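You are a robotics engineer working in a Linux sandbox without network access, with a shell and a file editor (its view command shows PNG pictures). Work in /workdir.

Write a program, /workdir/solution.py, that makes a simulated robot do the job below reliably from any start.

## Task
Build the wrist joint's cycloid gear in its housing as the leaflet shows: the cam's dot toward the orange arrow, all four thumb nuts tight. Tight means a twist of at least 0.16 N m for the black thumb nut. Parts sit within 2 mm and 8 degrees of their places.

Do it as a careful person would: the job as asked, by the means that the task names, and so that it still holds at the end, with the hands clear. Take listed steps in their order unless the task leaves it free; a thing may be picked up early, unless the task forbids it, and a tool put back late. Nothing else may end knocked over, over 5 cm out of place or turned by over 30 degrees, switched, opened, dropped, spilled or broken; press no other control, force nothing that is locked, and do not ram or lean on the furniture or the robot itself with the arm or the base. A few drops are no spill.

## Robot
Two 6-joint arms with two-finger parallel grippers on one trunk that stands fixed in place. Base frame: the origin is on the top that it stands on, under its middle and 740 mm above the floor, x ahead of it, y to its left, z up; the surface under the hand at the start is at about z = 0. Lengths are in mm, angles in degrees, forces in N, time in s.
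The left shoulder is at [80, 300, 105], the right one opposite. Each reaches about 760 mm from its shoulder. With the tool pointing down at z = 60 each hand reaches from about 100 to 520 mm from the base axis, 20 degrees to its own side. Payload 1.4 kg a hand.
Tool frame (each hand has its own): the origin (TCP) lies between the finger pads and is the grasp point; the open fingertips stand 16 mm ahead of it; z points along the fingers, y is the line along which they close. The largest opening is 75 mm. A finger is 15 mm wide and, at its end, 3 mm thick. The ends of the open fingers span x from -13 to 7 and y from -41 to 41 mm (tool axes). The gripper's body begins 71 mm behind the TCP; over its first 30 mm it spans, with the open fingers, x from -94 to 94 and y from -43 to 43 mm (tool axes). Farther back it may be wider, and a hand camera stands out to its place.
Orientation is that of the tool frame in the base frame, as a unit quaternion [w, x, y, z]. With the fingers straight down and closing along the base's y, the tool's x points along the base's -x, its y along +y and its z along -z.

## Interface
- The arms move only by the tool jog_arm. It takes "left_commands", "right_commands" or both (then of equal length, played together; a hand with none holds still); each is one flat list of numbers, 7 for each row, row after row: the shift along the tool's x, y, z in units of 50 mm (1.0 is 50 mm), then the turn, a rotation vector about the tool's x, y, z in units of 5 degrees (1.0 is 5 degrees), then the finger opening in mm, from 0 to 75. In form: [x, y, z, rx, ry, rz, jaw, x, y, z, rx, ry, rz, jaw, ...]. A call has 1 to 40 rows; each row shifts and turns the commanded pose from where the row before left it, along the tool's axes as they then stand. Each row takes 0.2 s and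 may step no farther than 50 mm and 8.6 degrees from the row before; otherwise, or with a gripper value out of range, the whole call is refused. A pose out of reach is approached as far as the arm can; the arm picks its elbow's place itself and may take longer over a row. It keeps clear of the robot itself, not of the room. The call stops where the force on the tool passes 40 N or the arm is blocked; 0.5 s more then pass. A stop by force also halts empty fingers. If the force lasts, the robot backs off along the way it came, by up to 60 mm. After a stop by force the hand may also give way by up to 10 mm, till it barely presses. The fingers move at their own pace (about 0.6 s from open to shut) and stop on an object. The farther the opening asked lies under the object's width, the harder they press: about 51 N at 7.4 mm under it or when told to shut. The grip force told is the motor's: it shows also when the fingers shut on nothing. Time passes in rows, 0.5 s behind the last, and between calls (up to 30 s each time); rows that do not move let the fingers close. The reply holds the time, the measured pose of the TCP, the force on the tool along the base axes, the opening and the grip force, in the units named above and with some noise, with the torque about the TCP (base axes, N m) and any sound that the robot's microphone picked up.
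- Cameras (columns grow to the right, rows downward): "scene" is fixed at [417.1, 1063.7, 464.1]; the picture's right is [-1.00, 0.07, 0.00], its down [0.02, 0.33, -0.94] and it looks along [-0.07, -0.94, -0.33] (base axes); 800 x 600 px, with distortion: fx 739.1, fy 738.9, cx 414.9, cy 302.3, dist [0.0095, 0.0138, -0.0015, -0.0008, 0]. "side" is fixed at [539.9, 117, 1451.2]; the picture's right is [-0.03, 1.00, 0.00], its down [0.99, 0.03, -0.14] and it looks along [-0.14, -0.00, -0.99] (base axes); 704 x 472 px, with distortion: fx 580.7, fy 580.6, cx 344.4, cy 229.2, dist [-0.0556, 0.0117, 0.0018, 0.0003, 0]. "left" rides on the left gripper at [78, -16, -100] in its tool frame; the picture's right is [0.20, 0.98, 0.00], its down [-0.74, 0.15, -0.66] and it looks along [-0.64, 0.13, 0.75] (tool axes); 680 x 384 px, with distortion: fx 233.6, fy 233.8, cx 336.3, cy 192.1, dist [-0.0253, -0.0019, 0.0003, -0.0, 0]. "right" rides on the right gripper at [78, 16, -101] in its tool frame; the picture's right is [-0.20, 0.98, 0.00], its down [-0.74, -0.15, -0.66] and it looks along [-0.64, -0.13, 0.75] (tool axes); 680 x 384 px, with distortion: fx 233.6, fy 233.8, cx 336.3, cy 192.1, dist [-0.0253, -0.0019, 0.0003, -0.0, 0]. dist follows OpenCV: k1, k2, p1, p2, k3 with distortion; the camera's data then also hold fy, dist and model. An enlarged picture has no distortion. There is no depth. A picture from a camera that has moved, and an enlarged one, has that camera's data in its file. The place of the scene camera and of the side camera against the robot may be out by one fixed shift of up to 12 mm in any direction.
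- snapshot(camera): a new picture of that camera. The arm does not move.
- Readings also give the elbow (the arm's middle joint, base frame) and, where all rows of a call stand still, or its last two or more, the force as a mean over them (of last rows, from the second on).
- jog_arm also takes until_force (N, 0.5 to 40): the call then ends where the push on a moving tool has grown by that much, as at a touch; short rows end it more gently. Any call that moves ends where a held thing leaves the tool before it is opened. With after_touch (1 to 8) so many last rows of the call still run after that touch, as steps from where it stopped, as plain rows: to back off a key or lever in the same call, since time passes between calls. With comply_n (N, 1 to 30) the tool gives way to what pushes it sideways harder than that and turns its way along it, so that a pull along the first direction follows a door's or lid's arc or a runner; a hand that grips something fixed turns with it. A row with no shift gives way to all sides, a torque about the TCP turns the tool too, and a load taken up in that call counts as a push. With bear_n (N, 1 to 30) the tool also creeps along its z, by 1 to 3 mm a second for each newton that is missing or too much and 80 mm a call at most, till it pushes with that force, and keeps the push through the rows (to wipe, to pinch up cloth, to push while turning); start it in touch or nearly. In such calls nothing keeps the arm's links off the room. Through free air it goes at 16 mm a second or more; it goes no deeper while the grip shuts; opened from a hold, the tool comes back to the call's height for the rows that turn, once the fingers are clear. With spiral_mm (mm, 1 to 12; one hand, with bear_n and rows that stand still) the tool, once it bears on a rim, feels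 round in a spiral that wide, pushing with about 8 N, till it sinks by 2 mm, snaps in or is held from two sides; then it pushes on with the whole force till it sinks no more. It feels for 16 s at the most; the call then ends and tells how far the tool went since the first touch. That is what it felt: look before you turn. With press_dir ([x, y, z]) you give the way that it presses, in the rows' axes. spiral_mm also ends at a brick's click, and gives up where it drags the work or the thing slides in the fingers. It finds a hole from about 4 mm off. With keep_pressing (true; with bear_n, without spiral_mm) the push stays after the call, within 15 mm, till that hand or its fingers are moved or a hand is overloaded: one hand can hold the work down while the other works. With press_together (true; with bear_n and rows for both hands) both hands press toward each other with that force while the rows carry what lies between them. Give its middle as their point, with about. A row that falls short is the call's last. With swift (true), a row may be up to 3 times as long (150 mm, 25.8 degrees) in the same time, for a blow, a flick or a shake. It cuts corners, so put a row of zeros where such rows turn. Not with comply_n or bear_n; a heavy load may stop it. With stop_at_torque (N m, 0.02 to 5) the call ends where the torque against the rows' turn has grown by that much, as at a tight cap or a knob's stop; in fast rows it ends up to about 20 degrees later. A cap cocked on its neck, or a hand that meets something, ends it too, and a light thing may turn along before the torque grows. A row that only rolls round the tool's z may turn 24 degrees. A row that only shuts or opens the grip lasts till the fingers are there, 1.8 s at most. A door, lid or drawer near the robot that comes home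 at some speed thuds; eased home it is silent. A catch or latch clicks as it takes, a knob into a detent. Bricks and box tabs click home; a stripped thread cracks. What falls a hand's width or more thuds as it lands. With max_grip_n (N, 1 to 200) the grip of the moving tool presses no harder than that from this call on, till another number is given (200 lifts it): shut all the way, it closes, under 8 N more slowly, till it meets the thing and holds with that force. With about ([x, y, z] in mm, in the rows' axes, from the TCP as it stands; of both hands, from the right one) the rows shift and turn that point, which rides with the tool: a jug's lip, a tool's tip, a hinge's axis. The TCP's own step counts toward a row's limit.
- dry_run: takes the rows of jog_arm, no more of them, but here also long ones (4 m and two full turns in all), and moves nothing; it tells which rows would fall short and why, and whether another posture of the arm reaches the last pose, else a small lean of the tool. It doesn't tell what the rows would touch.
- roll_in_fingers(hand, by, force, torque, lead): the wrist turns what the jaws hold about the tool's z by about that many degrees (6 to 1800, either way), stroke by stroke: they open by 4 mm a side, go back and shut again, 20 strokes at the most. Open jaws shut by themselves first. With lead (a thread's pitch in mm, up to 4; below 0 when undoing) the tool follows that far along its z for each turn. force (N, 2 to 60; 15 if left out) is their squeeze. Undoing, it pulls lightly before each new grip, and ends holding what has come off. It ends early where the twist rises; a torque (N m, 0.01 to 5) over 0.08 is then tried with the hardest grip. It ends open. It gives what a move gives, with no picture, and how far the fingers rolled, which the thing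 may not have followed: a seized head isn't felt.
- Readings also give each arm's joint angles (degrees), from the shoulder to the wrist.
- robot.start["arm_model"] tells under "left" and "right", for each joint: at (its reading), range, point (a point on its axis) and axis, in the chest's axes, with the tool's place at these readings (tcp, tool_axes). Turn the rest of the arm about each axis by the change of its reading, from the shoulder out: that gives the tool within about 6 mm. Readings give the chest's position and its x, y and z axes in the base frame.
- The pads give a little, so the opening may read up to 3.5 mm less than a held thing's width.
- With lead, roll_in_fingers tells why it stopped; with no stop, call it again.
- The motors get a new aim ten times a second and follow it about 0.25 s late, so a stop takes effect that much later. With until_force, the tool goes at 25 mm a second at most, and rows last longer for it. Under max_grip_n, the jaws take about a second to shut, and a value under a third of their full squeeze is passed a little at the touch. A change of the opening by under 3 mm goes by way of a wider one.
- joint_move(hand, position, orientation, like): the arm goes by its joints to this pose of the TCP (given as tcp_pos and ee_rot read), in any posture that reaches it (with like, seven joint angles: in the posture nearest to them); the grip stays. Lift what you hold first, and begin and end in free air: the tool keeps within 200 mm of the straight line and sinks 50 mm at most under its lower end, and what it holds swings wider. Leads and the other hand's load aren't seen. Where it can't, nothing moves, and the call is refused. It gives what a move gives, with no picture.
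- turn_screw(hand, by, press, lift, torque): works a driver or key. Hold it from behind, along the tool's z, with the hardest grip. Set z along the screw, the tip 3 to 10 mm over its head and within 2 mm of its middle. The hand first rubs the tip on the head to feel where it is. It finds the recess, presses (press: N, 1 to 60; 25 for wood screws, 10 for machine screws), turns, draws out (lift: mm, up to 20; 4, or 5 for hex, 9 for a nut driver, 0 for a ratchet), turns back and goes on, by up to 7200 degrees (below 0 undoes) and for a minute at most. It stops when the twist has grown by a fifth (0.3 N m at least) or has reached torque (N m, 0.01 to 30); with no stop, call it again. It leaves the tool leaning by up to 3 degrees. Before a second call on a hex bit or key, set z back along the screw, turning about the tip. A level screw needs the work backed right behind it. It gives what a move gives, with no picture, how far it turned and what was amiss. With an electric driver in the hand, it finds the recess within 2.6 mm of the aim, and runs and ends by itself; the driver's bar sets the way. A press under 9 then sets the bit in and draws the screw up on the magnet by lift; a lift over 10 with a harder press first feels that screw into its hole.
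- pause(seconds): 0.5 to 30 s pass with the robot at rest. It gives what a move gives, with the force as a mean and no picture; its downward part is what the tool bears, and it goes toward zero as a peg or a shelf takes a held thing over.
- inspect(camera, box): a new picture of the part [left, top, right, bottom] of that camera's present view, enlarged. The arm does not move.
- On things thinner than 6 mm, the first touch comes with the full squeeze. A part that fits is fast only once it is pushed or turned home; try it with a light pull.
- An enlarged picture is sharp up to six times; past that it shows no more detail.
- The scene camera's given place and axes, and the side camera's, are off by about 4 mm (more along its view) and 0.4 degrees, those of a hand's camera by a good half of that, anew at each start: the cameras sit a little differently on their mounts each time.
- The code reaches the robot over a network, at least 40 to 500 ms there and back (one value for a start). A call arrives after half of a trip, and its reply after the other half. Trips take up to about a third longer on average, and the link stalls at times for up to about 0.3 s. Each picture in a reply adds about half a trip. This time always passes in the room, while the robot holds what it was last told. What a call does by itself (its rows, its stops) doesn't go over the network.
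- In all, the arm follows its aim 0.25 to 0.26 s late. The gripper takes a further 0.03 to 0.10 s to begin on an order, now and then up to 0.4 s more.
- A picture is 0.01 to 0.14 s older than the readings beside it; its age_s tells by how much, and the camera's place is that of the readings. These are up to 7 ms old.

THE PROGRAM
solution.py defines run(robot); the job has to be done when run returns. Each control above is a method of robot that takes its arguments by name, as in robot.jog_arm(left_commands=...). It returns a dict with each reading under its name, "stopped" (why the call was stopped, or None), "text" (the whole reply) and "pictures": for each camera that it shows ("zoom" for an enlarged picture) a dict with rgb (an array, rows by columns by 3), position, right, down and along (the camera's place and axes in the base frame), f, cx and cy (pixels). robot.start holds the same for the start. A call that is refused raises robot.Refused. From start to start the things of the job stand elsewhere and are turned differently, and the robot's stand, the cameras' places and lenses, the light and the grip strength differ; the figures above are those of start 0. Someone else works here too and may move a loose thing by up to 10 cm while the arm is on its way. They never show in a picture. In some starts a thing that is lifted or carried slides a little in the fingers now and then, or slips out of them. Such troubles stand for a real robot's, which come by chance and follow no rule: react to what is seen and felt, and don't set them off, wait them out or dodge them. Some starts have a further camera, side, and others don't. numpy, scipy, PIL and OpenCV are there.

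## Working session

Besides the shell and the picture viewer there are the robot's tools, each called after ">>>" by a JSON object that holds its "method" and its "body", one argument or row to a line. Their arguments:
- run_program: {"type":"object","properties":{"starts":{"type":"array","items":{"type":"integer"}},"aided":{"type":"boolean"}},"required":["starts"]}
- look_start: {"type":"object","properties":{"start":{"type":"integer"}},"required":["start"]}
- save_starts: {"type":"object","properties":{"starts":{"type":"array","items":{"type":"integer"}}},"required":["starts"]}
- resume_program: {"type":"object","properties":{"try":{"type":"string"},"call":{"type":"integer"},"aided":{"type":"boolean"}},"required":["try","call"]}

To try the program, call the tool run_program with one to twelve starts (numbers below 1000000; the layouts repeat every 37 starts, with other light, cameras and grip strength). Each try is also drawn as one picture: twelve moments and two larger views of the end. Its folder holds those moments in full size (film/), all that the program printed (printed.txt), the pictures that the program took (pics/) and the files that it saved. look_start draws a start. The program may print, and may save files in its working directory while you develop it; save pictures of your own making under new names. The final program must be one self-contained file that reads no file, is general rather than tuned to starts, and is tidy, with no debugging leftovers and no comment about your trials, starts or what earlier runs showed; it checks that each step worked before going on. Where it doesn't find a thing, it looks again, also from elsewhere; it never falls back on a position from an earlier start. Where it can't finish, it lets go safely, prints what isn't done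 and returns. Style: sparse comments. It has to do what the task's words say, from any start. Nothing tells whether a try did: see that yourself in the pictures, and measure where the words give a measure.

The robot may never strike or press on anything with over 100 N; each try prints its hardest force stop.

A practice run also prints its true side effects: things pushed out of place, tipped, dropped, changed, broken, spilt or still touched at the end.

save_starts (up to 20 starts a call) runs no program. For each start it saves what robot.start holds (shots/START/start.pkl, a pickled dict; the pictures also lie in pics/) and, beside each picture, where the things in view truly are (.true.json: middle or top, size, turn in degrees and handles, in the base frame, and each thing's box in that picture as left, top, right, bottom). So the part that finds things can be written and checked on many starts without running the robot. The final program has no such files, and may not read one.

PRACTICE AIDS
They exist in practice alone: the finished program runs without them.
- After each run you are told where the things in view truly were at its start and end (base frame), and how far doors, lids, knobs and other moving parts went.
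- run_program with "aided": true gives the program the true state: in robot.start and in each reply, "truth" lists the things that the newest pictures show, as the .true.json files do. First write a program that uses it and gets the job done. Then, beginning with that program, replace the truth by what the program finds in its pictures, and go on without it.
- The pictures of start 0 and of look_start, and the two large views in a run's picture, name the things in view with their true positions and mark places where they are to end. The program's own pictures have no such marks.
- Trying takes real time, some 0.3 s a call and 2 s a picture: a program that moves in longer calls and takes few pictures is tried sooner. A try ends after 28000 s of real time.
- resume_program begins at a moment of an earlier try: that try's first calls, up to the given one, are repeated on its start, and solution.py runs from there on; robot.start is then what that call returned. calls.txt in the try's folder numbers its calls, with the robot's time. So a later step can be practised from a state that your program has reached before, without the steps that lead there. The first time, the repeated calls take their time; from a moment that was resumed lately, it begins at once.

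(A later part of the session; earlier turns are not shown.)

```bash
cd /workdir; ls; wc -l mod/*.py; cat build.sh; cat dev/x_hard.py
```

```text
Hs.pkl
__pycache__
build.sh
calib.pkl
dev
e1.py
e2.py
e3.py
e4.py
e5.py
geo1.py
geo2.py
geo3.py
geo4.py
lay.py
mod
mont.py
montage.py
pics
runs
shots
solution.py
src
start0
t1.py
t2.py
t3.py
t4.py
v
   100 mod/10_geometry.py
    21 mod/15_dev.py
   257 mod/20_vision.py
   181 mod/30_things.py
   116 mod/40_body.py
   234 mod/45_arm.py
    84 mod/50_sight.py
   131 mod/60_room.py
   420 mod/70_eyes.py
   184 mod/75_plan.py
   232 mod/80_hands.py
   227 mod/85_fitting.py
   138 mod/90_job.py
  2325 total
#!/bin/bash
# build.sh [final | extra.py]
cd /workdir
if [ "$1" = final ]; then cat mod/*.py | grep -v '#dev$' > solution.py; else cat mod/*.py $1 > solution.py; fi
python3 -m py_compile solution.py && wc -l solution.py
def run(robot):
    b = Builder(robot); b.set_up(); b.survey(lambda: not b.missing(), 14); _save(b, "survey"); room = b.room
    far = lambda t: min(norm(a.foot - t.middle()) for a in b.arms)
    near = lambda t: abs(apply(inv(room.housing), t.middle())[:2]).max()
    out = [k.name for k in b.missing()]
    for _ in range(7):
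        L = [t for t in room.loose() if (far(t) > 672 or near(t) < 80) and not t.moves]
        if not L: break
        t = L[0]; plan = b.plan_move(t); log("HARD", t.kind.name, far(t), near(t), plan.cost, plan.spare)
        out.append("%s %.0f %.0f c%.0f" % (t.kind.name[:4], far(t), near(t), plan.cost))
        if np.isfinite(plan.cost): b.attempt(lambda: b.handle(plan, None))
        else:
            pull = b.plan_pull(t) if far(t) > 600 else None
            if pull: b.attempt(lambda: b.pull_near(t, *pull))
            else: t.moves = 1; out.append("none")
    print(out)
```

```bash
cd /workdir; cat mod/10_geometry.py mod/15_dev.py mod/20_vision.py
```

```text
"""Builds the cycloid gear: cam, rollers, disc, flange, bearing, cover and four thumb nuts.

The arms are calibrated on the housing with their own cameras. Every part is found by colour, measured
by fitting its edges, checked in the fingers, set in with a light push and looked at again afterwards.
Lengths are in mm and angles in radians; poses are 4 x 4 matrices.
"""
from contextlib import suppress
from dataclasses import dataclass
from itertools import product

import cv2
import numpy as np
from scipy.linalg import block_diag
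from scipy.sparse.csgraph import dijkstra
from scipy.spatial.transform import Rotation

DEG = np.pi / 180
UP = np.array([0.0, 0.0, 1.0])
norm = np.linalg.norm


class Trouble(Exception):
    """A step did not work out."""


# ---------------------------------------------------------------- geometry

def spin(axis, angle):
    angle = np.asarray(angle, float)
    i, j = (axis + 1) % 3, (axis + 2) % 3
    T = np.zeros(angle.shape + (4, 4))
    T[..., axis, axis] = T[..., 3, 3] = 1
    T[..., i, i] = T[..., j, j] = np.cos(angle)
    T[..., j, i] = np.sin(angle)
    T[..., i, j] = -np.sin(angle)
    return T


def shift(x=0.0, y=0.0, z=0.0):
    x, y, z = np.broadcast_arrays(x, y, z)
    T = np.zeros(x.shape + (4, 4)) + np.eye(4)
    T[..., 0, 3], T[..., 1, 3], T[..., 2, 3] = x, y, z
    return T


def upright(x, y, z, yaw=0.0):
    return shift(x, y, z) @ spin(2, yaw)


def inv(T):
    out = np.zeros_like(T)
    out[..., :3, :3] = np.swapaxes(T[..., :3, :3], -1, -2)
    out[..., :3, 3] = -np.einsum("...ij,...j->...i", out[..., :3, :3], T[..., :3, 3])
    out[..., 3, 3] = 1
    return out


def apply(T, points):
    return np.asarray(points, float) @ T[:3, :3].T + T[:3, 3]


def motion(step):
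    """The pose for a rotation vector and a shift."""
    T = shift(*step[3:6])
    T[:3, :3] = cv2.Rodrigues(np.array(step[:3], float))[0]
    return T


def step_of(T):
    return np.r_[Rotation.from_matrix(T[:3, :3]).as_rotvec(), T[:3, 3]]


def unit(v):
    return v / (norm(v, axis=-1, keepdims=True) + 1e-12)


def wrap(angle, period=2 * np.pi):
    return (angle + period / 2) % period - period / 2


def yaw_of(T):
    return np.arctan2(T[..., 1, 0] - T[..., 0, 1], T[..., 0, 0] + T[..., 1, 1])


def tilt_of(T):
    return np.arccos(np.clip(T[..., 2, 2], -1, 1))


def levelled(pose):
    return upright(*pose[:3, 3], yaw_of(pose))


def polar(radius, angle):
    return np.stack([radius * np.cos(angle), radius * np.sin(angle)], -1)


def ring_of(count, radius, first=0.0):
    return polar(radius, first + np.arange(count) * 2 * np.pi / count)


import time as _t, pickle as _p, os as _os, zlib as _z  #dev
np.set_printoptions(precision=2, suppress=True, linewidth=250)  #dev
_T0 = _t.process_time(); _NOW = [0.0]; _N = [0]  #dev
def log(*a):  #dev
    with open("log.txt", "a") as f: print("%6.1f %4.0f" % (_NOW[0], _t.process_time() - _T0), *[round(float(x), 2) if isinstance(x, (float, np.floating)) else x for x in a], file=f)  #dev
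def rec(**d):  #dev
    with open("rec.pkl", "ab") as f: _p.dump(dict(d, t=_NOW[0]), f)  #dev
def odd(reply):  #dev
    _NOW[0] = reply["time"]  #dev
    for l in reply["text"].split("\n"):  #dev
        if l.split(":")[0].replace("left_", "").replace("right_", "") not in ("time", "tcp_pos", "ee_rot", "force", "torque", "grip_width", "gripper_force", "joint angles", "elbow", "chest position", "chest axes", "mean force", "stops so far") and "joints allow" not in l: log("  !", l[:260])  #dev
def _save(s, name):  #dev
    _p.dump((s.__dict__ | {"arms": None, "room": None}, [dict(a.__dict__, robot=None, reply=None, load=None, lens=None) for a in s.arms], dict(housing=s.room.housing, leaflet=s.room.leaflet), [(t.kind.name, t.pose, t.seat) for t in s.room.things]), open(name + ".state", "wb")); log("STATE", name)  #dev
def _name(shape): return next((k.name for k in KINDS if k.shape is shape), "housing" if shape is HOUSING else "closed" if shape is CLOSED_HOUSING else None)  #dev
def show(name, picture, *items):  #dev
    im = (255 * (picture.rgb[:, :, ::-1] / 255.0) ** 0.8).astype("u1").copy(); _N[0] += 1  #dev
    for it, col in zip(items, [(0, 0, 255), (0, 255, 0), (255, 0, 255)] * 9):  #dev
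        for u in outline(picture, *it)[1]: cv2.circle(im, tuple(int(x) for x in u * 16), 14, col, -1, cv2.LINE_AA, 4)  #dev
    it = items[0] if items else (None, None)  #dev
    rec(what="show", n=_N[0], name=name, key=_z.crc32(picture.rgb[::8, ::8].tobytes()), place=picture.place, kind=_name(it[0]), pose=it[1], others=[(_name(s), p) for s, p in (it[2] if len(it) > 2 else []) if _name(s)], jaw=getattr(picture, "jaw", None), mount=picture.hand and picture.hand[1])  #dev
    cv2.imwrite("ov_%03d_%s.jpg" % (_N[0], name.replace(" ", "_")), im, [1, 80]); return _N[0]  #dev
# ---------------------------------------------------------------- pictures and edge fitting

class Picture:
    def __init__(self, data):
        self.rgb = np.ascontiguousarray(data["rgb"])
        self.height, self.width = self.rgb.shape[:2]
        u, _, v = np.linalg.svd(np.array([data["right"], data["down"], data["along"]], float).T)
        self.told = shift(*data["position"])
        self.told[:3, :3] = u @ v
        self.place = self.told
        self.f = float(data["f"])
        self.K = np.array([[self.f, 0, data["cx"]], [0, data.get("fy") or self.f, data["cy"]], [0, 0, 1.0]])
        self.dist = np.zeros(5) if data.get("dist") is None else np.array(data["dist"], float)
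        self.hand = None
        self.cache = {}

    def pixels(self, points):
        """Where points given in the camera's frame show."""
        points = np.asarray(points, float)
        depth = np.maximum(points[..., 2], 1e-3)
        x, y = points[..., 0] / depth, points[..., 1] / depth
        k1, k2, p1, p2 = self.dist[:4]
        r = np.minimum(x * x + y * y, 4.0)
        gain = 1 + k1 * r + k2 * r * r
        x, y = x * gain + 2 * p1 * x * y + p2 * (r + 2 * x * x), y * gain + p1 * (r + 2 * y * y) + 2 * p2 * x * y
        return np.stack([x, y], -1) * self.K.diagonal()[:2] + self.K[:2, 2]

    def project(self, points):
        return self.pixels(apply(inv(self.place), points))

    def rays(self, uv):
        flat = cv2.undistortPoints(np.asarray(uv, float).reshape(-1, 1, 2), self.K, self.dist).reshape(-1, 2)
        return unit(np.c_[flat, np.ones(len(flat))]) @ self.place[:3, :3].T

    def on_level(self, uv, z):
        rays = self.rays(uv)
        return self.place[:3, 3] + rays * ((z - self.place[2, 3]) / np.minimum(rays[:, 2], -1e-3))[:, None]

    def inside(self, uv, border=3):
        return ((uv >= border) & (uv <= np.array([self.width, self.height]) - 1 - border)).all(-1)

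    def tones(self):
        """The picture with its dark tones lifted, so that black parts show their edges."""
        if "tones" not in self.cache:
            self.cache["tones"] = 90 * np.log(cv2.GaussianBlur(self.rgb.astype("f"), (0, 0), 0.8) + 20)
        return self.cache["tones"]

    def edge_maps(self, scale):
        """How clearly an edge of each of twelve directions passes each pixel of the shrunk picture."""
        if scale not in self.cache:
            small = cv2.resize(self.tones(), None, fx=scale, fy=scale, interpolation=cv2.INTER_AREA)
            gx, gy = cv2.Sobel(small, -1, 1, 0) / 8, cv2.Sobel(small, -1, 0, 1) / 8
            across = [norm(gx * np.cos(a) + gy * np.sin(a), axis=2) for a in np.arange(12) * np.pi / 12]
            clear = [np.maximum(across[k] - 1.5 * across[k - 6], 0) for k in range(12)]
            self.cache[scale] = [cv2.GaussianBlur((c / (c + 4)).astype("f"), (0, 0), 0.7) for c in clear]
        return self.cache[scale]


def behind_posts(points, eye, posts):
    """Which points upright cylinders (x, y, radius, bottom, top) hide from the eye."""
    posts = np.asarray(posts, float).reshape(-1, 1, 5)
    ray = eye - points
    rise = np.where(abs(ray[:, 2]) < 1e-6, 1e-6, ray[:, 2])
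    ends = np.clip([(posts[..., 3] + 0.1 - points[:, 2]) / rise, (posts[..., 4] - 0.1 - points[:, 2]) / rise], 0, 1)
    first, last = ends.min(0), ends.max(0)
    offset = points[:, :2] - posts[..., :2]
    t = np.clip(-(offset * ray[:, :2]).sum(-1) / ((ray[:, :2] ** 2).sum(-1) + 1e-9), first, last)
    return ((last > first) & (norm(offset + t[..., None] * ray[:, :2], axis=-1) < posts[..., 2] - 0.25)).any(0)


def behind_block(points, eye, planes):
    """Which points a convex block (rows of outward normal and offset) hides from the eye."""
    height = points @ planes[:, :3].T + planes[:, 3]
    rate = (eye - points) @ planes[:, :3].T
    t = -height / np.where(abs(rate) < 1e-9, 1e-9, rate)
    enter = np.where(rate < 0, t, 0).max(1).clip(0)
    leave = np.where(rate >= 0, t, 1).min(1).clip(None, 1)
    return enter < leave


def box_planes(low, high):
    return np.r_[np.c_[np.eye(3), -np.array(high)], np.c_[-np.eye(3), np.array(low)]]


class Shape:
    """The edges that a thing shows, and the solids with which it hides what lies behind."""

    def __init__(self):
        self.samples = np.zeros((0, 9))
        self.walls, self.posts, self.blocks = [], [], []

    def curve(self, points, tangents, facing=0.0):
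        """Edge samples; with facing they count only where the eye lies to that side of them."""
        rows = np.c_[points, unit(tangents), np.broadcast_to(facing, points.shape)]
        self.samples = np.r_[self.samples, rows]

    def line(self, a, b, spacing=3.0, facing=0.0):
        a, b = np.array(a, float), np.array(b, float)
        count = max(3, int(norm(b - a) / spacing))
        self.curve(a + (b - a) * (np.arange(count)[:, None] + 0.5) / count, np.tile(b - a, (count, 1)), facing)

    def circle(self, radius, z, centre=(0, 0), side=0, span=np.pi):
        """A level circle: all of it, the half near the eye (side 1) or the far half (side -1)."""
        count = int(np.clip(radius * span * 1.2, 10, 48))
        angle = ((np.arange(count) + 0.5) / count * 2 - 1) * span
        out = np.c_[polar(1.0, angle), np.zeros(count)]
        self.curve(out * radius + [*centre, z], np.cross(UP, out), out * side)

    def post(self, radius, bottom, top, centre=(0, 0), outline=True):
        self.posts.append((*centre, radius, bottom, top))
        if outline:
            self.walls.append(self.posts[-1])

    def plate(self, half, bottom, top):
        self.blocks.append(box_planes([0.3 - half, 0.3 - half, bottom + 0.1], [half - 0.3, half - 0.3, top - 0.1]))
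        for k in range(4):
            turn = spin(2, k * np.pi / 2)
            for z, side in ((top, -1), (bottom, 1)):
                self.line(*apply(turn, [[half, 4 - half, z], [half, half - 4, z]]), 4.0, side * turn[:3, 0])

    def add(self, other, z):
        """Takes in another shape, raised by z."""
        self.samples = np.r_[self.samples, other.samples + z * np.eye(9)[2]]
        self.walls += [(x, y, radius, bottom + z, top + z) for x, y, radius, bottom, top in other.walls]
        self.posts += [(x, y, radius, bottom + z, top + z) for x, y, radius, bottom, top in other.posts]
        self.blocks += [planes @ shift(z=-z) for planes in other.blocks]
        return self

    def hides(self, points, eye):
        hidden = behind_posts(points, eye, self.posts) if self.posts else np.zeros(len(points), bool)
        for planes in self.blocks:
            hidden |= behind_block(points, eye, planes)
        return hidden

    def edges(self, eye):
        rows = self.samples[((eye - self.samples[:, :3]) * self.samples[:, 6:]).sum(1) >= 0]
        points, tangents = [rows[:, :3]], [rows[:, 3:6]]
        for x, y, radius, bottom, top in self.walls:
            toward = eye[:2] - (x, y)
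            half = np.arccos(min(1.0, radius / (norm(toward) + 1e-9)))
            z = np.linspace(bottom, top, int(np.clip((top - bottom) / 1.8, 3, 8)) + 2)[1:-1]
            for spot in polar(radius, np.arctan2(toward[1], toward[0]) + np.array([half, -half])) + (x, y):
                points.append(np.c_[np.tile(spot, (len(z), 1)), z])
                tangents.append(np.tile(UP, (len(z), 1)))
        points, tangents = np.vstack(points), np.vstack(tangents)
        shown = ~self.hides(points, eye)
        return points[shown], tangents[shown]


@dataclass
class Fit:
    pose: np.ndarray
    quality: float = 0.0
    count: int = 0
    information: np.ndarray = None


def unhidden(picture, points, others):
    """Which points (room frame) show in the picture, given the hand and other (shape, pose) pairs."""
    shown = picture.inside(picture.project(points)) & (apply(inv(picture.place), points)[:, 2] > 20)
    if picture.hand:
        others = [*others, (picture.hand[0], picture.place @ picture.hand[1])]
    for shape, pose in others:
        if shown.any():
            back = inv(pose)
            shown[shown] = ~shape.hides(apply(back, points[shown]), apply(back, picture.place[:3, 3]))
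    return shown


def outline(picture, shape, pose, others=()):
    """The visible edge samples of a shape: its points, their pixels and the edges' normals there."""
    seen = inv(picture.place) @ pose
    points, tangents = shape.edges(inv(seen)[:3, 3])
    shown = unhidden(picture, apply(pose, points), others)
    points, tangents = points[shown], tangents[shown]
    uv = picture.pixels(apply(seen, points))
    along = unit(picture.pixels(apply(seen, points + 0.1 * tangents)) - uv)
    return points, uv, np.c_[-along[:, 1], along[:, 0]]


def nearest_edges(picture, uv, normals, reach):
    """How far along each normal the likeliest edge lies, and how strong it is."""
    pitch = max(0.5, reach / 16)
    steps = np.arange(-np.ceil(reach / pitch) - 2, np.ceil(reach / pitch) + 3) * pitch
    strips = []
    for aside in (-1.5, 0, 1.5):
        spots = (uv + aside * normals[:, ::-1] * (1, -1))[:, None] + steps[:, None] * normals[:, None]
        strips.append(cv2.remap(picture.tones(), spots.astype("f"), None, cv2.INTER_CUBIC,
                                borderMode=cv2.BORDER_REPLICATE))
    profile = sum(strips) / 3
    slope = norm(profile[:, 2:] - profile[:, :-2], axis=2) / (2 * pitch)
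    crosswise = norm(strips[2] - strips[0], axis=2)[:, 2:-2] / 3
    before, middle, after, steps = slope[:, :-2], slope[:, 1:-1], slope[:, 2:], steps[2:-2]
    peaks = np.where((middle >= before) & (middle > after) & (middle > 1.6 * crosswise), middle, 0)
    best = (np.sqrt(peaks) * np.exp(-(steps / reach) ** 2)).argmax(1)
    a, b, c, strength = (v[np.arange(len(uv)), best] for v in (before, middle, after, peaks))
    return steps[best] + pitch * np.clip(0.5 * (a - c) / np.minimum(a - 2 * b + c, -1e-6), -1, 1), strength


def refine(pictures, shape, pose, spread, reach, others=(), expected=None):
    """Fits a shape's pose to the edges within reach; spread is the doubt about the expected pose."""
    expected = pose if expected is None else expected
    prior = np.diag(1 / np.square(spread)) if np.ndim(spread) == 1 else np.linalg.inv(spread)
    fit = Fit(pose, information=np.zeros((6, 6)))
    for width in np.r_[np.geomspace(max(reach, 0.7), 0.5, 5), 0.5]:
        rows, total = [], 0
        for picture in pictures:
            points, uv, normals = outline(picture, shape, fit.pose, others)
            if len(points) == 0:
                continue
            seen = inv(picture.place) @ fit.pose
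            C = apply(seen, points)
            pixel = np.median(C[:, 2]) / picture.f
            gap, strength = nearest_edges(picture, uv, normals, max(2.0, width / pixel))
            pull = np.c_[normals, -(normals * C[:, :2]).sum(1) / C[:, 2]] @ seen[:3, :3]
            pull *= (pixel * picture.f / C[:, 2])[:, None]
            rows.append(np.c_[np.cross(points, pull), pull, gap * pixel, np.clip(strength / 3, 0, 1) ** 2,
                              np.full(len(gap), np.hypot(0.5 * pixel, 0.1))][strength > 0.7])
            total += len(points)
        if sum(map(len, rows)) < 8:
            return Fit(fit.pose, count=total, information=np.zeros((6, 6)))
        rows = np.vstack(rows)
        J, gap, trust, noise = rows[:, :6], rows[:, 6], rows[:, 7], rows[:, 8]
        drift, step = step_of(inv(expected) @ fit.pose), np.zeros(6)
        for _ in range(4):
            weight = trust / (2 * noise) ** 2 / (1 + ((gap - J @ step) / np.maximum(noise, width / 4)) ** 2)
            information = J.T @ (J * weight[:, None])
            step = np.linalg.solve(information + prior, J.T @ (weight * gap) - prior @ drift)
        fit = Fit(fit.pose @ motion(step), (abs(gap - J @ step) < 2 * noise).sum() / total, total, information)
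    return fit


def scan(picture, shape, poses, span, others=(), size=90.0, keep=1):
    """Slides each guess up to span across the view; gives the poses whose edges match best."""
    found = []
    scale = None
    for pose in poses:
        _, uv, normals = outline(picture, shape, pose, others)
        if len(uv) < 12:
            continue
        centre = apply(inv(picture.place), pose[:3, 3])
        if scale is None:
            scale = min(1.0, round(size / max(np.ptp(uv, axis=0).max(), 1.0), 1) + 0.05)
            pad = int(np.clip(span * picture.f / centre[2] * scale, 2, 120))
            maps = [np.pad(m, pad + 2, constant_values=0.1) for m in picture.edge_maps(scale)]
        cells = np.rint((uv + 0.5) * scale - 0.5).astype(int) + 2
        bins = np.rint(np.arctan2(normals[:, 1], normals[:, 0]) / np.pi * 12).astype(int) % 12
        score = sum(maps[b][v:v + 2 * pad + 1, u:u + 2 * pad + 1] for b, (u, v) in zip(bins, cells)) / (len(uv) + 10)
        for _ in range(keep):
            v, u = np.unravel_index(score.argmax(), score.shape)
            middle = uv.mean(0)
            a, b = picture.rays([middle, middle + (np.array([u, v]) - pad) / scale])
            found.append((float(score[v, u]), shift(*(b - a) * norm(centre)) @ pose))
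            score[max(v - 3, 0):v + 4, max(u - 3, 0):u + 4] = 0
    return sorted(found, key=lambda item: -item[0])
```

```bash
cd /workdir; cat mod/30_things.py mod/40_body.py
```

```text
# ---------------------------------------------------------------- the things of the job

# The housing's frame: origin on top of its plate, x toward the arrow, y toward the leaflet.
PLATE_HEIGHT = 56.0
ECCENTRIC = 2.5
PINS = ring_of(8, 36.3)
STUDS = ring_of(4, 50.5 * np.sqrt(2), np.pi / 4)
DISC_PINS = ring_of(7, 18.6, np.pi / 7)
STUD_TOP = 50.15
COVER_SEAT = 30.0
NUT_SEAT = 38.0
NUT_TRAVEL = 6.5
THREAD_PITCH = 1.0


def housing_shape():
    shape = Shape()
    shape.plate(63, -12, 0)
    shape.blocks.append(box_planes([-52, -52, -PLATE_HEIGHT], [52, 52, -12]))
    arrow = [(47.5, -6, 0), (59.5, 0, 0), (47.5, 6, 0)]
    for k in range(3):
        shape.line(arrow[k - 1], arrow[k], 2.0)
    for pin in PINS:
        shape.post(3.5, 0, 14.8, pin)
        shape.circle(3.5, 0, pin)
        shape.circle(2.3, 16, pin)
    for stud in STUDS:
        shape.post(7, 0, 29.75, stud)
        shape.post(2.9, 29.75, STUD_TOP - 1, stud)
        for radius, z in ((7, 0), (7, 29.75), (2.9, 29.75), (1.95, STUD_TOP)):
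            shape.circle(radius, z, stud)
    shape.post(4.75, 0, 17.4, outline=False)
    shape.post(2.8, 17.4, 27)
    shape.circle(4.75, 0, span=2.1)
    shape.circle(4.75, 17.4, span=2.1)
    shape.circle(1.6, 28)
    return shape


def roller_shape():
    shape = Shape()
    shape.post(7, 1.05, 14.95)
    for radius, z in ((7, 1.05), (5.95, 0), (4.5, 0)):
        shape.circle(radius, z)
        shape.circle(radius, 16 - z)
    shape.circle(3.8, 15.3, side=-1)
    return shape


def cam_shape():
    shape = Shape()
    shape.post(10.5, 0, 16.1)
    shape.post(9.45, 16.1, 18, outline=False)
    shape.circle(10.5, 0)
    shape.circle(10.5, 16.1, side=1)
    shape.circle(9.45, 18)
    shape.circle(2.45, 18, (6.4, 0))
    for z in (0, 18):
        shape.circle(5.35, z, (-ECCENTRIC, 0), span=2.24)
        shape.line((-ECCENTRIC - 3.4, -4.1, z), (-ECCENTRIC - 3.4, 4.1, z), 1.5)
    return shape


def disc_shape():
    shape = Shape()
    t = (np.arange(112) + 0.5) * 2 * np.pi / 112
    out = np.c_[unit(polar(36.3, t) - polar(8 * ECCENTRIC, 8 * t)), 0 * t]
    rim = np.c_[polar(36.3, t) - polar(ECCENTRIC, 8 * t), 0 * t] - 7.63 * out
    shape.curve(rim + 10 * UP, np.cross(UP, out))
    shape.curve(rim, np.cross(UP, out), out)
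    shape.circle(10.85, 10)
    shape.post(26.3, 0, 10, outline=False)
    for pin in DISC_PINS:
        shape.post(8, 0, 10, unit(pin) * 23.3, outline=False)
        shape.post(2.5, 10, 23.5, pin)
        shape.circle(2.5, 10, pin)
        shape.circle(1.5, 24.5, pin)
    return shape


def flange_shape():
    shape = Shape()
    shape.post(28, 0, 7.05)
    shape.post(12.4, 7.05, 10.9, outline=False)
    shape.post(9.5, 10.9, 38.65)
    for radius, z in ((28, 0), (28, 7.05), (12.4, 7.05), (12.4, 10.9), (9.5, 10.9), (8.05, 40.1)):
        shape.circle(radius, z)
    for hole in DISC_PINS:
        shape.circle(5.58, 7.05, hole)
        shape.circle(5.58, 0, hole)
    return shape


def bearing_shape():
    shape = Shape()
    shape.post(18, 0.95, 9)
    for radius, z, side in ((18, 0.95, 0), (18, 9, -1), (9.77, 9.2, 1)):
        shape.circle(radius, z, side=side)
    for radius, z in ((15.73, 10), (12.07, 10), (15.73, 0), (12.07, 0)):
        shape.circle(radius, z)
    return shape


def cover_shape():
    shape = Shape()
    shape.plate(63.25, 0, 8.1)
    shape.post(24.1, 8.1, 21.9)
    for radius, z in ((24.1, 8.1), (24.1, 21.9), (11.2, 21.9)):
        shape.circle(radius, z)
    for hole in STUDS:
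        shape.circle(3.35, 8.1, hole)
    return shape


def nut_shape():
    shape = Shape()
    shape.post(11.55, 6.2, 15)
    shape.post(7, 0, 6.2)
    for radius, z in ((7, 0), (3.25, 0), (7, 6.2), (11.55, 6.2), (11.35, 15), (3.25, 15)):
        shape.circle(radius, z)
    return shape


@dataclass(eq=False)
class Kind:
    name: str
    shape: Shape
    colour: str
    radius: float
    height: float
    folds: int        # turns about its axis that leave it alike; 0 if it is round
    width: float      # between the fingers
    tips: tuple       # heights over its foot at which the fingertips may stand, the best first
    seats: list       # in the housing's frame
    mouth: float      # height of its foot over the plate where it first meets something
    lies: tuple       # tilts in degrees at which it can lie after a fall

    def lowest(self, poses):
        return (poses[..., 2, :3] @ self.shape.samples[:, :3].T).min(-1) + poses[..., 2, 3]

    def middle(self, pose):
        return apply(pose, UP * self.height / 2)

    def waist(self, pose):
        """The point of its axis that comes between the pads."""
        return apply(pose, UP * (self.tips[0] + 5))

    def resting(self, spot, tilt, heading, turn=0.0):
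        pose = upright(*spot[:2], 0, heading) @ spin(1, tilt) @ upright(0, 0, -self.height / 2, turn)
        return shift(z=-self.lowest(pose)) @ pose


HOUSING = housing_shape()
CLOSED_HOUSING = housing_shape().add(cover_shape(), COVER_SEAT)
CAM = Kind("cam", cam_shape(), "black", 10.5, 18, 1, 21, (5, 9), [shift(ECCENTRIC)], 28, (90, 180))
ROLLER = Kind("roller", roller_shape(), "gold", 7, 16, 0, 14, (3.5, 7), [shift(*pin) for pin in PINS], 16, (90,))
DISC = Kind("disc", disc_shape(), "orange", 31, 24.5, 7, 41.3, (13, 17.5), [shift(ECCENTRIC)], 18, ())
FLANGE = Kind("flange", flange_shape(), "blue", 28, 40.1, 7, 19, (22,), [shift(z=18.4)], 28, (120,))
BEARING = Kind("bearing", bearing_shape(), "red", 18, 10, 0, 36, (2,), [shift(z=29.5)], 58.5, (90,))
COVER = Kind("cover", cover_shape(), "white", 89, 21.9, 4, 48.2, (10.7,), [shift(z=COVER_SEAT)], STUD_TOP, ())
NUT = Kind("thumb nut", nut_shape(), "black", 11.6, 15, 0, 23.1, (4.5,),
           [shift(*STUDS[k], NUT_SEAT + NUT_TRAVEL) for k in (0, 2, 1, 3)], STUD_TOP, (54, 90, 180))
KINDS = [CAM, ROLLER, DISC, FLANGE, BEARING, COVER, NUT]


@dataclass(eq=False)
class Thing:
    kind: Kind
    pose: np.ndarray
    seat: int = None
    moves: int = 0
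    misses: int = 0
    tight: bool = False

    def middle(self):
        return self.kind.middle(self.pose)

    def on_table(self):
        return self.kind.lowest(self.pose) < 1


# ---------------------------------------------------------------- the robot's body

LINKS = [(2, (0, 0, 0)), (1, (20, 0, 105)), (1, (0, 0, 264)), (1, (-60, 0, 245)), (0, (0, 0, 74)), (2, (0, 0, 35.3))]
FLANGE_TO_TCP = (44, 0, 131)
LOWEST = np.array([-140, -80, 12, -87, -70, -116]) * DEG
HIGHEST = np.array([140, 115, 170, 87, 70, 116]) * DEG
READY = np.array([0, -35, 100, 85, 0, 0]) * DEG
# A finger at steps along the tool's z: how far it flares toward -x and how thick it is.
FINGER = [(16, -5.5, 3), (9, -11, 4), (2, -16.5, 5.5), (-9, -25, 7.5), (-20, -35, 11), (-31, -45, 16), (-43, -61, 21),
          (-55, -94, 27)]


def frames(q, base):
    """The poses of the six links and of the tool, stacked on the third axis from the end."""
    T, out = shift(*base), []
    for k, (axis, offset) in enumerate(LINKS):
        T = T @ shift(*offset) @ spin(axis, q[..., k])
        out.append(T)
    return np.stack(out + [T @ shift(*FLANGE_TO_TCP)], -3)


def solve(T, base):
    """The joint angles for tool poses, with the elbow up; NaN where out of reach."""
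    wrist = (T @ shift(-44, 0, -166.3))[..., :3, 3] - base
    turn = np.arctan2(wrist[..., 1], wrist[..., 0])
    M = spin(2, -turn) @ T
    swing = np.arcsin(np.clip(-M[..., 1, 2], -1, 1))
    pitch = np.arctan2(M[..., 0, 2], M[..., 2, 2]) % (2 * np.pi)
    roll = yaw_of(spin(0, -swing) @ spin(1, -pitch) @ M)
    out, up = norm(wrist[..., :2], axis=-1) - 20 - 74 * np.sin(pitch), wrist[..., 2] - 105 - 74 * np.cos(pitch)
    upper, fore = 264.0, np.hypot(245, 60)
    cosine = (out ** 2 + up ** 2 - upper ** 2 - fore ** 2) / (2 * upper * fore)
    bend = np.arccos(np.where(abs(cosine) <= 1, cosine, np.nan))
    shoulder = np.arctan2(out, up) - np.arctan2(fore * np.sin(bend), upper + fore * np.cos(bend))
    elbow = bend + np.arctan2(60, 245)
    return np.stack([turn, shoulder, elbow, pitch - shoulder - elbow, swing, roll], -1)


def body_balls(side, jaw):
    """Balls that fill the arm: rows of link number, centre and radius."""
    balls = [(1, 0, 0, z, 44) for z in (130, 195, 264)] + [(2, -45, 0, 50, 46)]
    balls += [(2, -60, 0, z, 42) for z in (105, 150, 200, 245)]
    balls += [(3, 0, 0, 35, 38), (3, -55, 0, 74, 45), (4, 0, 0, 0, 40), (4, 0, 0, 35, 36)]
    balls += [(6, -44, 0, -105, 36), (6, -80, 0, -102, 20), (6, 86, -18 * side, -109, 19)]
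    balls += [(6, x, -side * (x + 40) / 8, -112, 10) for x in (0, 20, 40, 60)]
    balls += [(6, x, y, -80, 18) for x in (-80, -42, -5) for y in (-30, 30)]
    for z, flare, thick in FINGER:
        radius = thick / 2
        for x in np.linspace(flare + radius, 7 - radius, 4):
            balls += [(6, x, way * (jaw / 2 + radius), min(z, 16 - radius), radius) for way in (-1, 1)]
    return np.array(balls, float)


def hand_shape(jaw):
    """What the hand hides from its own camera, in the tool's frame."""
    shape = Shape()
    shape.blocks.append(box_planes([-96, -jaw / 2 - 40, -92], [13, jaw / 2 + 40, -60]))
    for (z0, x0, t0), (z1, x1, t1) in zip([FINGER[k] for k in (0, 3, 5)], [FINGER[k] for k in (3, 5, 7)]):
        for way in (-1, 1):
            flare, back = unit(np.array([z1 - z0, 0, x0 - x1])), unit(np.array([0, way * (z0 - z1), t1 - t0]))
            shape.blocks.append(np.array([
                [1, 0, 0, -8], [0, 0, 1, -z0 - 1], [0, 0, -1, z1 - 6], [0, -way, 0, jaw / 2 - 0.3],
                [*flare, -flare @ (x0, 0, z0) - 1], [*back, -back @ (0, way * (jaw / 2 + t0), z0) - 1]]))
    return shape


def fingertip_shape():
    """The outlines of the wide open fingertips, in the tool's frame."""
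    shape = Shape()
    for way in (-1, 1):
        for a, b in (((6.5, 40.3, 14), (6.5, 44.1, -7)), ((-5.5, 37.8, 14), (-26.4, 38.8, -7)),
                     ((5, 37.5, 13.8), (-3, 37.5, 13.8)), ((6.7, 38.1, 13.8), (6.7, 40.2, 13.8))):
            shape.line(np.multiply(a, (1, way, 1)), np.multiply(b, (1, way, 1)), 1.2)
    return shape


def distance_to(shape, points):
    """How far points in a shape's frame are from its solids; less than the truth near a block's corners."""
    nearest = np.full(len(points), np.inf)
    for x, y, radius, bottom, top in shape.posts:
        out = np.hypot(points[:, 0] - x, points[:, 1] - y) - radius
        over = np.maximum(bottom - points[:, 2], points[:, 2] - top)
        nearest = np.minimum(nearest, np.hypot(out.clip(0), over.clip(0)) + np.maximum(out, over).clip(None, 0))
    for planes in shape.blocks:
        nearest = np.minimum(nearest, (points @ planes[:, :3].T + planes[:, 3]).max(1))
    return nearest


def leaflet_shape():
    """The leaflet on its stand; the origin is the middle of its lower edge."""
    shape = Shape()
    slope = np.array([0, np.sin(30 * DEG), np.cos(30 * DEG)])
    corners = [np.array([x, 0, 3]) + slope * up for x, up in ((-210, 0), (210, 0), (210, 297), (-210, 297))]
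    for k in range(4):
        shape.line(corners[k - 1], corners[k], 8.0)
    shape.blocks.append(np.r_[box_planes([-209, 0, -5], [209, 175, 258]), [[0, -slope[2], slope[1], -1.0]]])
    return shape


def solid(posts=(), boxes=()):
    shape = Shape()
    shape.posts, shape.blocks = list(posts), [box_planes(*box) for box in boxes]
    return shape


FINGERTIPS = fingertip_shape()
LEAFLET = leaflet_shape()
LEAFLET_PLACE = shift(0, 145, -PLATE_HEIGHT)
WALL = solid(boxes=[([-2000, 362, -100], [2000, 900, 2000])])
POLE = [(solid([(0, 0, 54, 0, 50), (0, 0, 44, 0, 115)]), np.eye(4)),
        (solid([(0, 0, 26, 0, 900)]), shift(-4, 0, 100) @ spin(1, -18.6 * DEG))]
ARM_FOOT = solid([(0, 0, 44, 0, 60), (5, 0, 56, 55, 150)], [([-38, -103, -5], [38, 103, 4])])
HOUSING_FOOT = solid(boxes=[([-58, -58, -56], [58, 58, -49]), ([-77, -12, -56], [77, 12, -45])])
HOUSING_BULK = solid([(0, 0, 46, 0, 27)] + [(*stud, 8, 0, 52) for stud in STUDS], [([-64, -64, -56], [64, 64, 1])])
```

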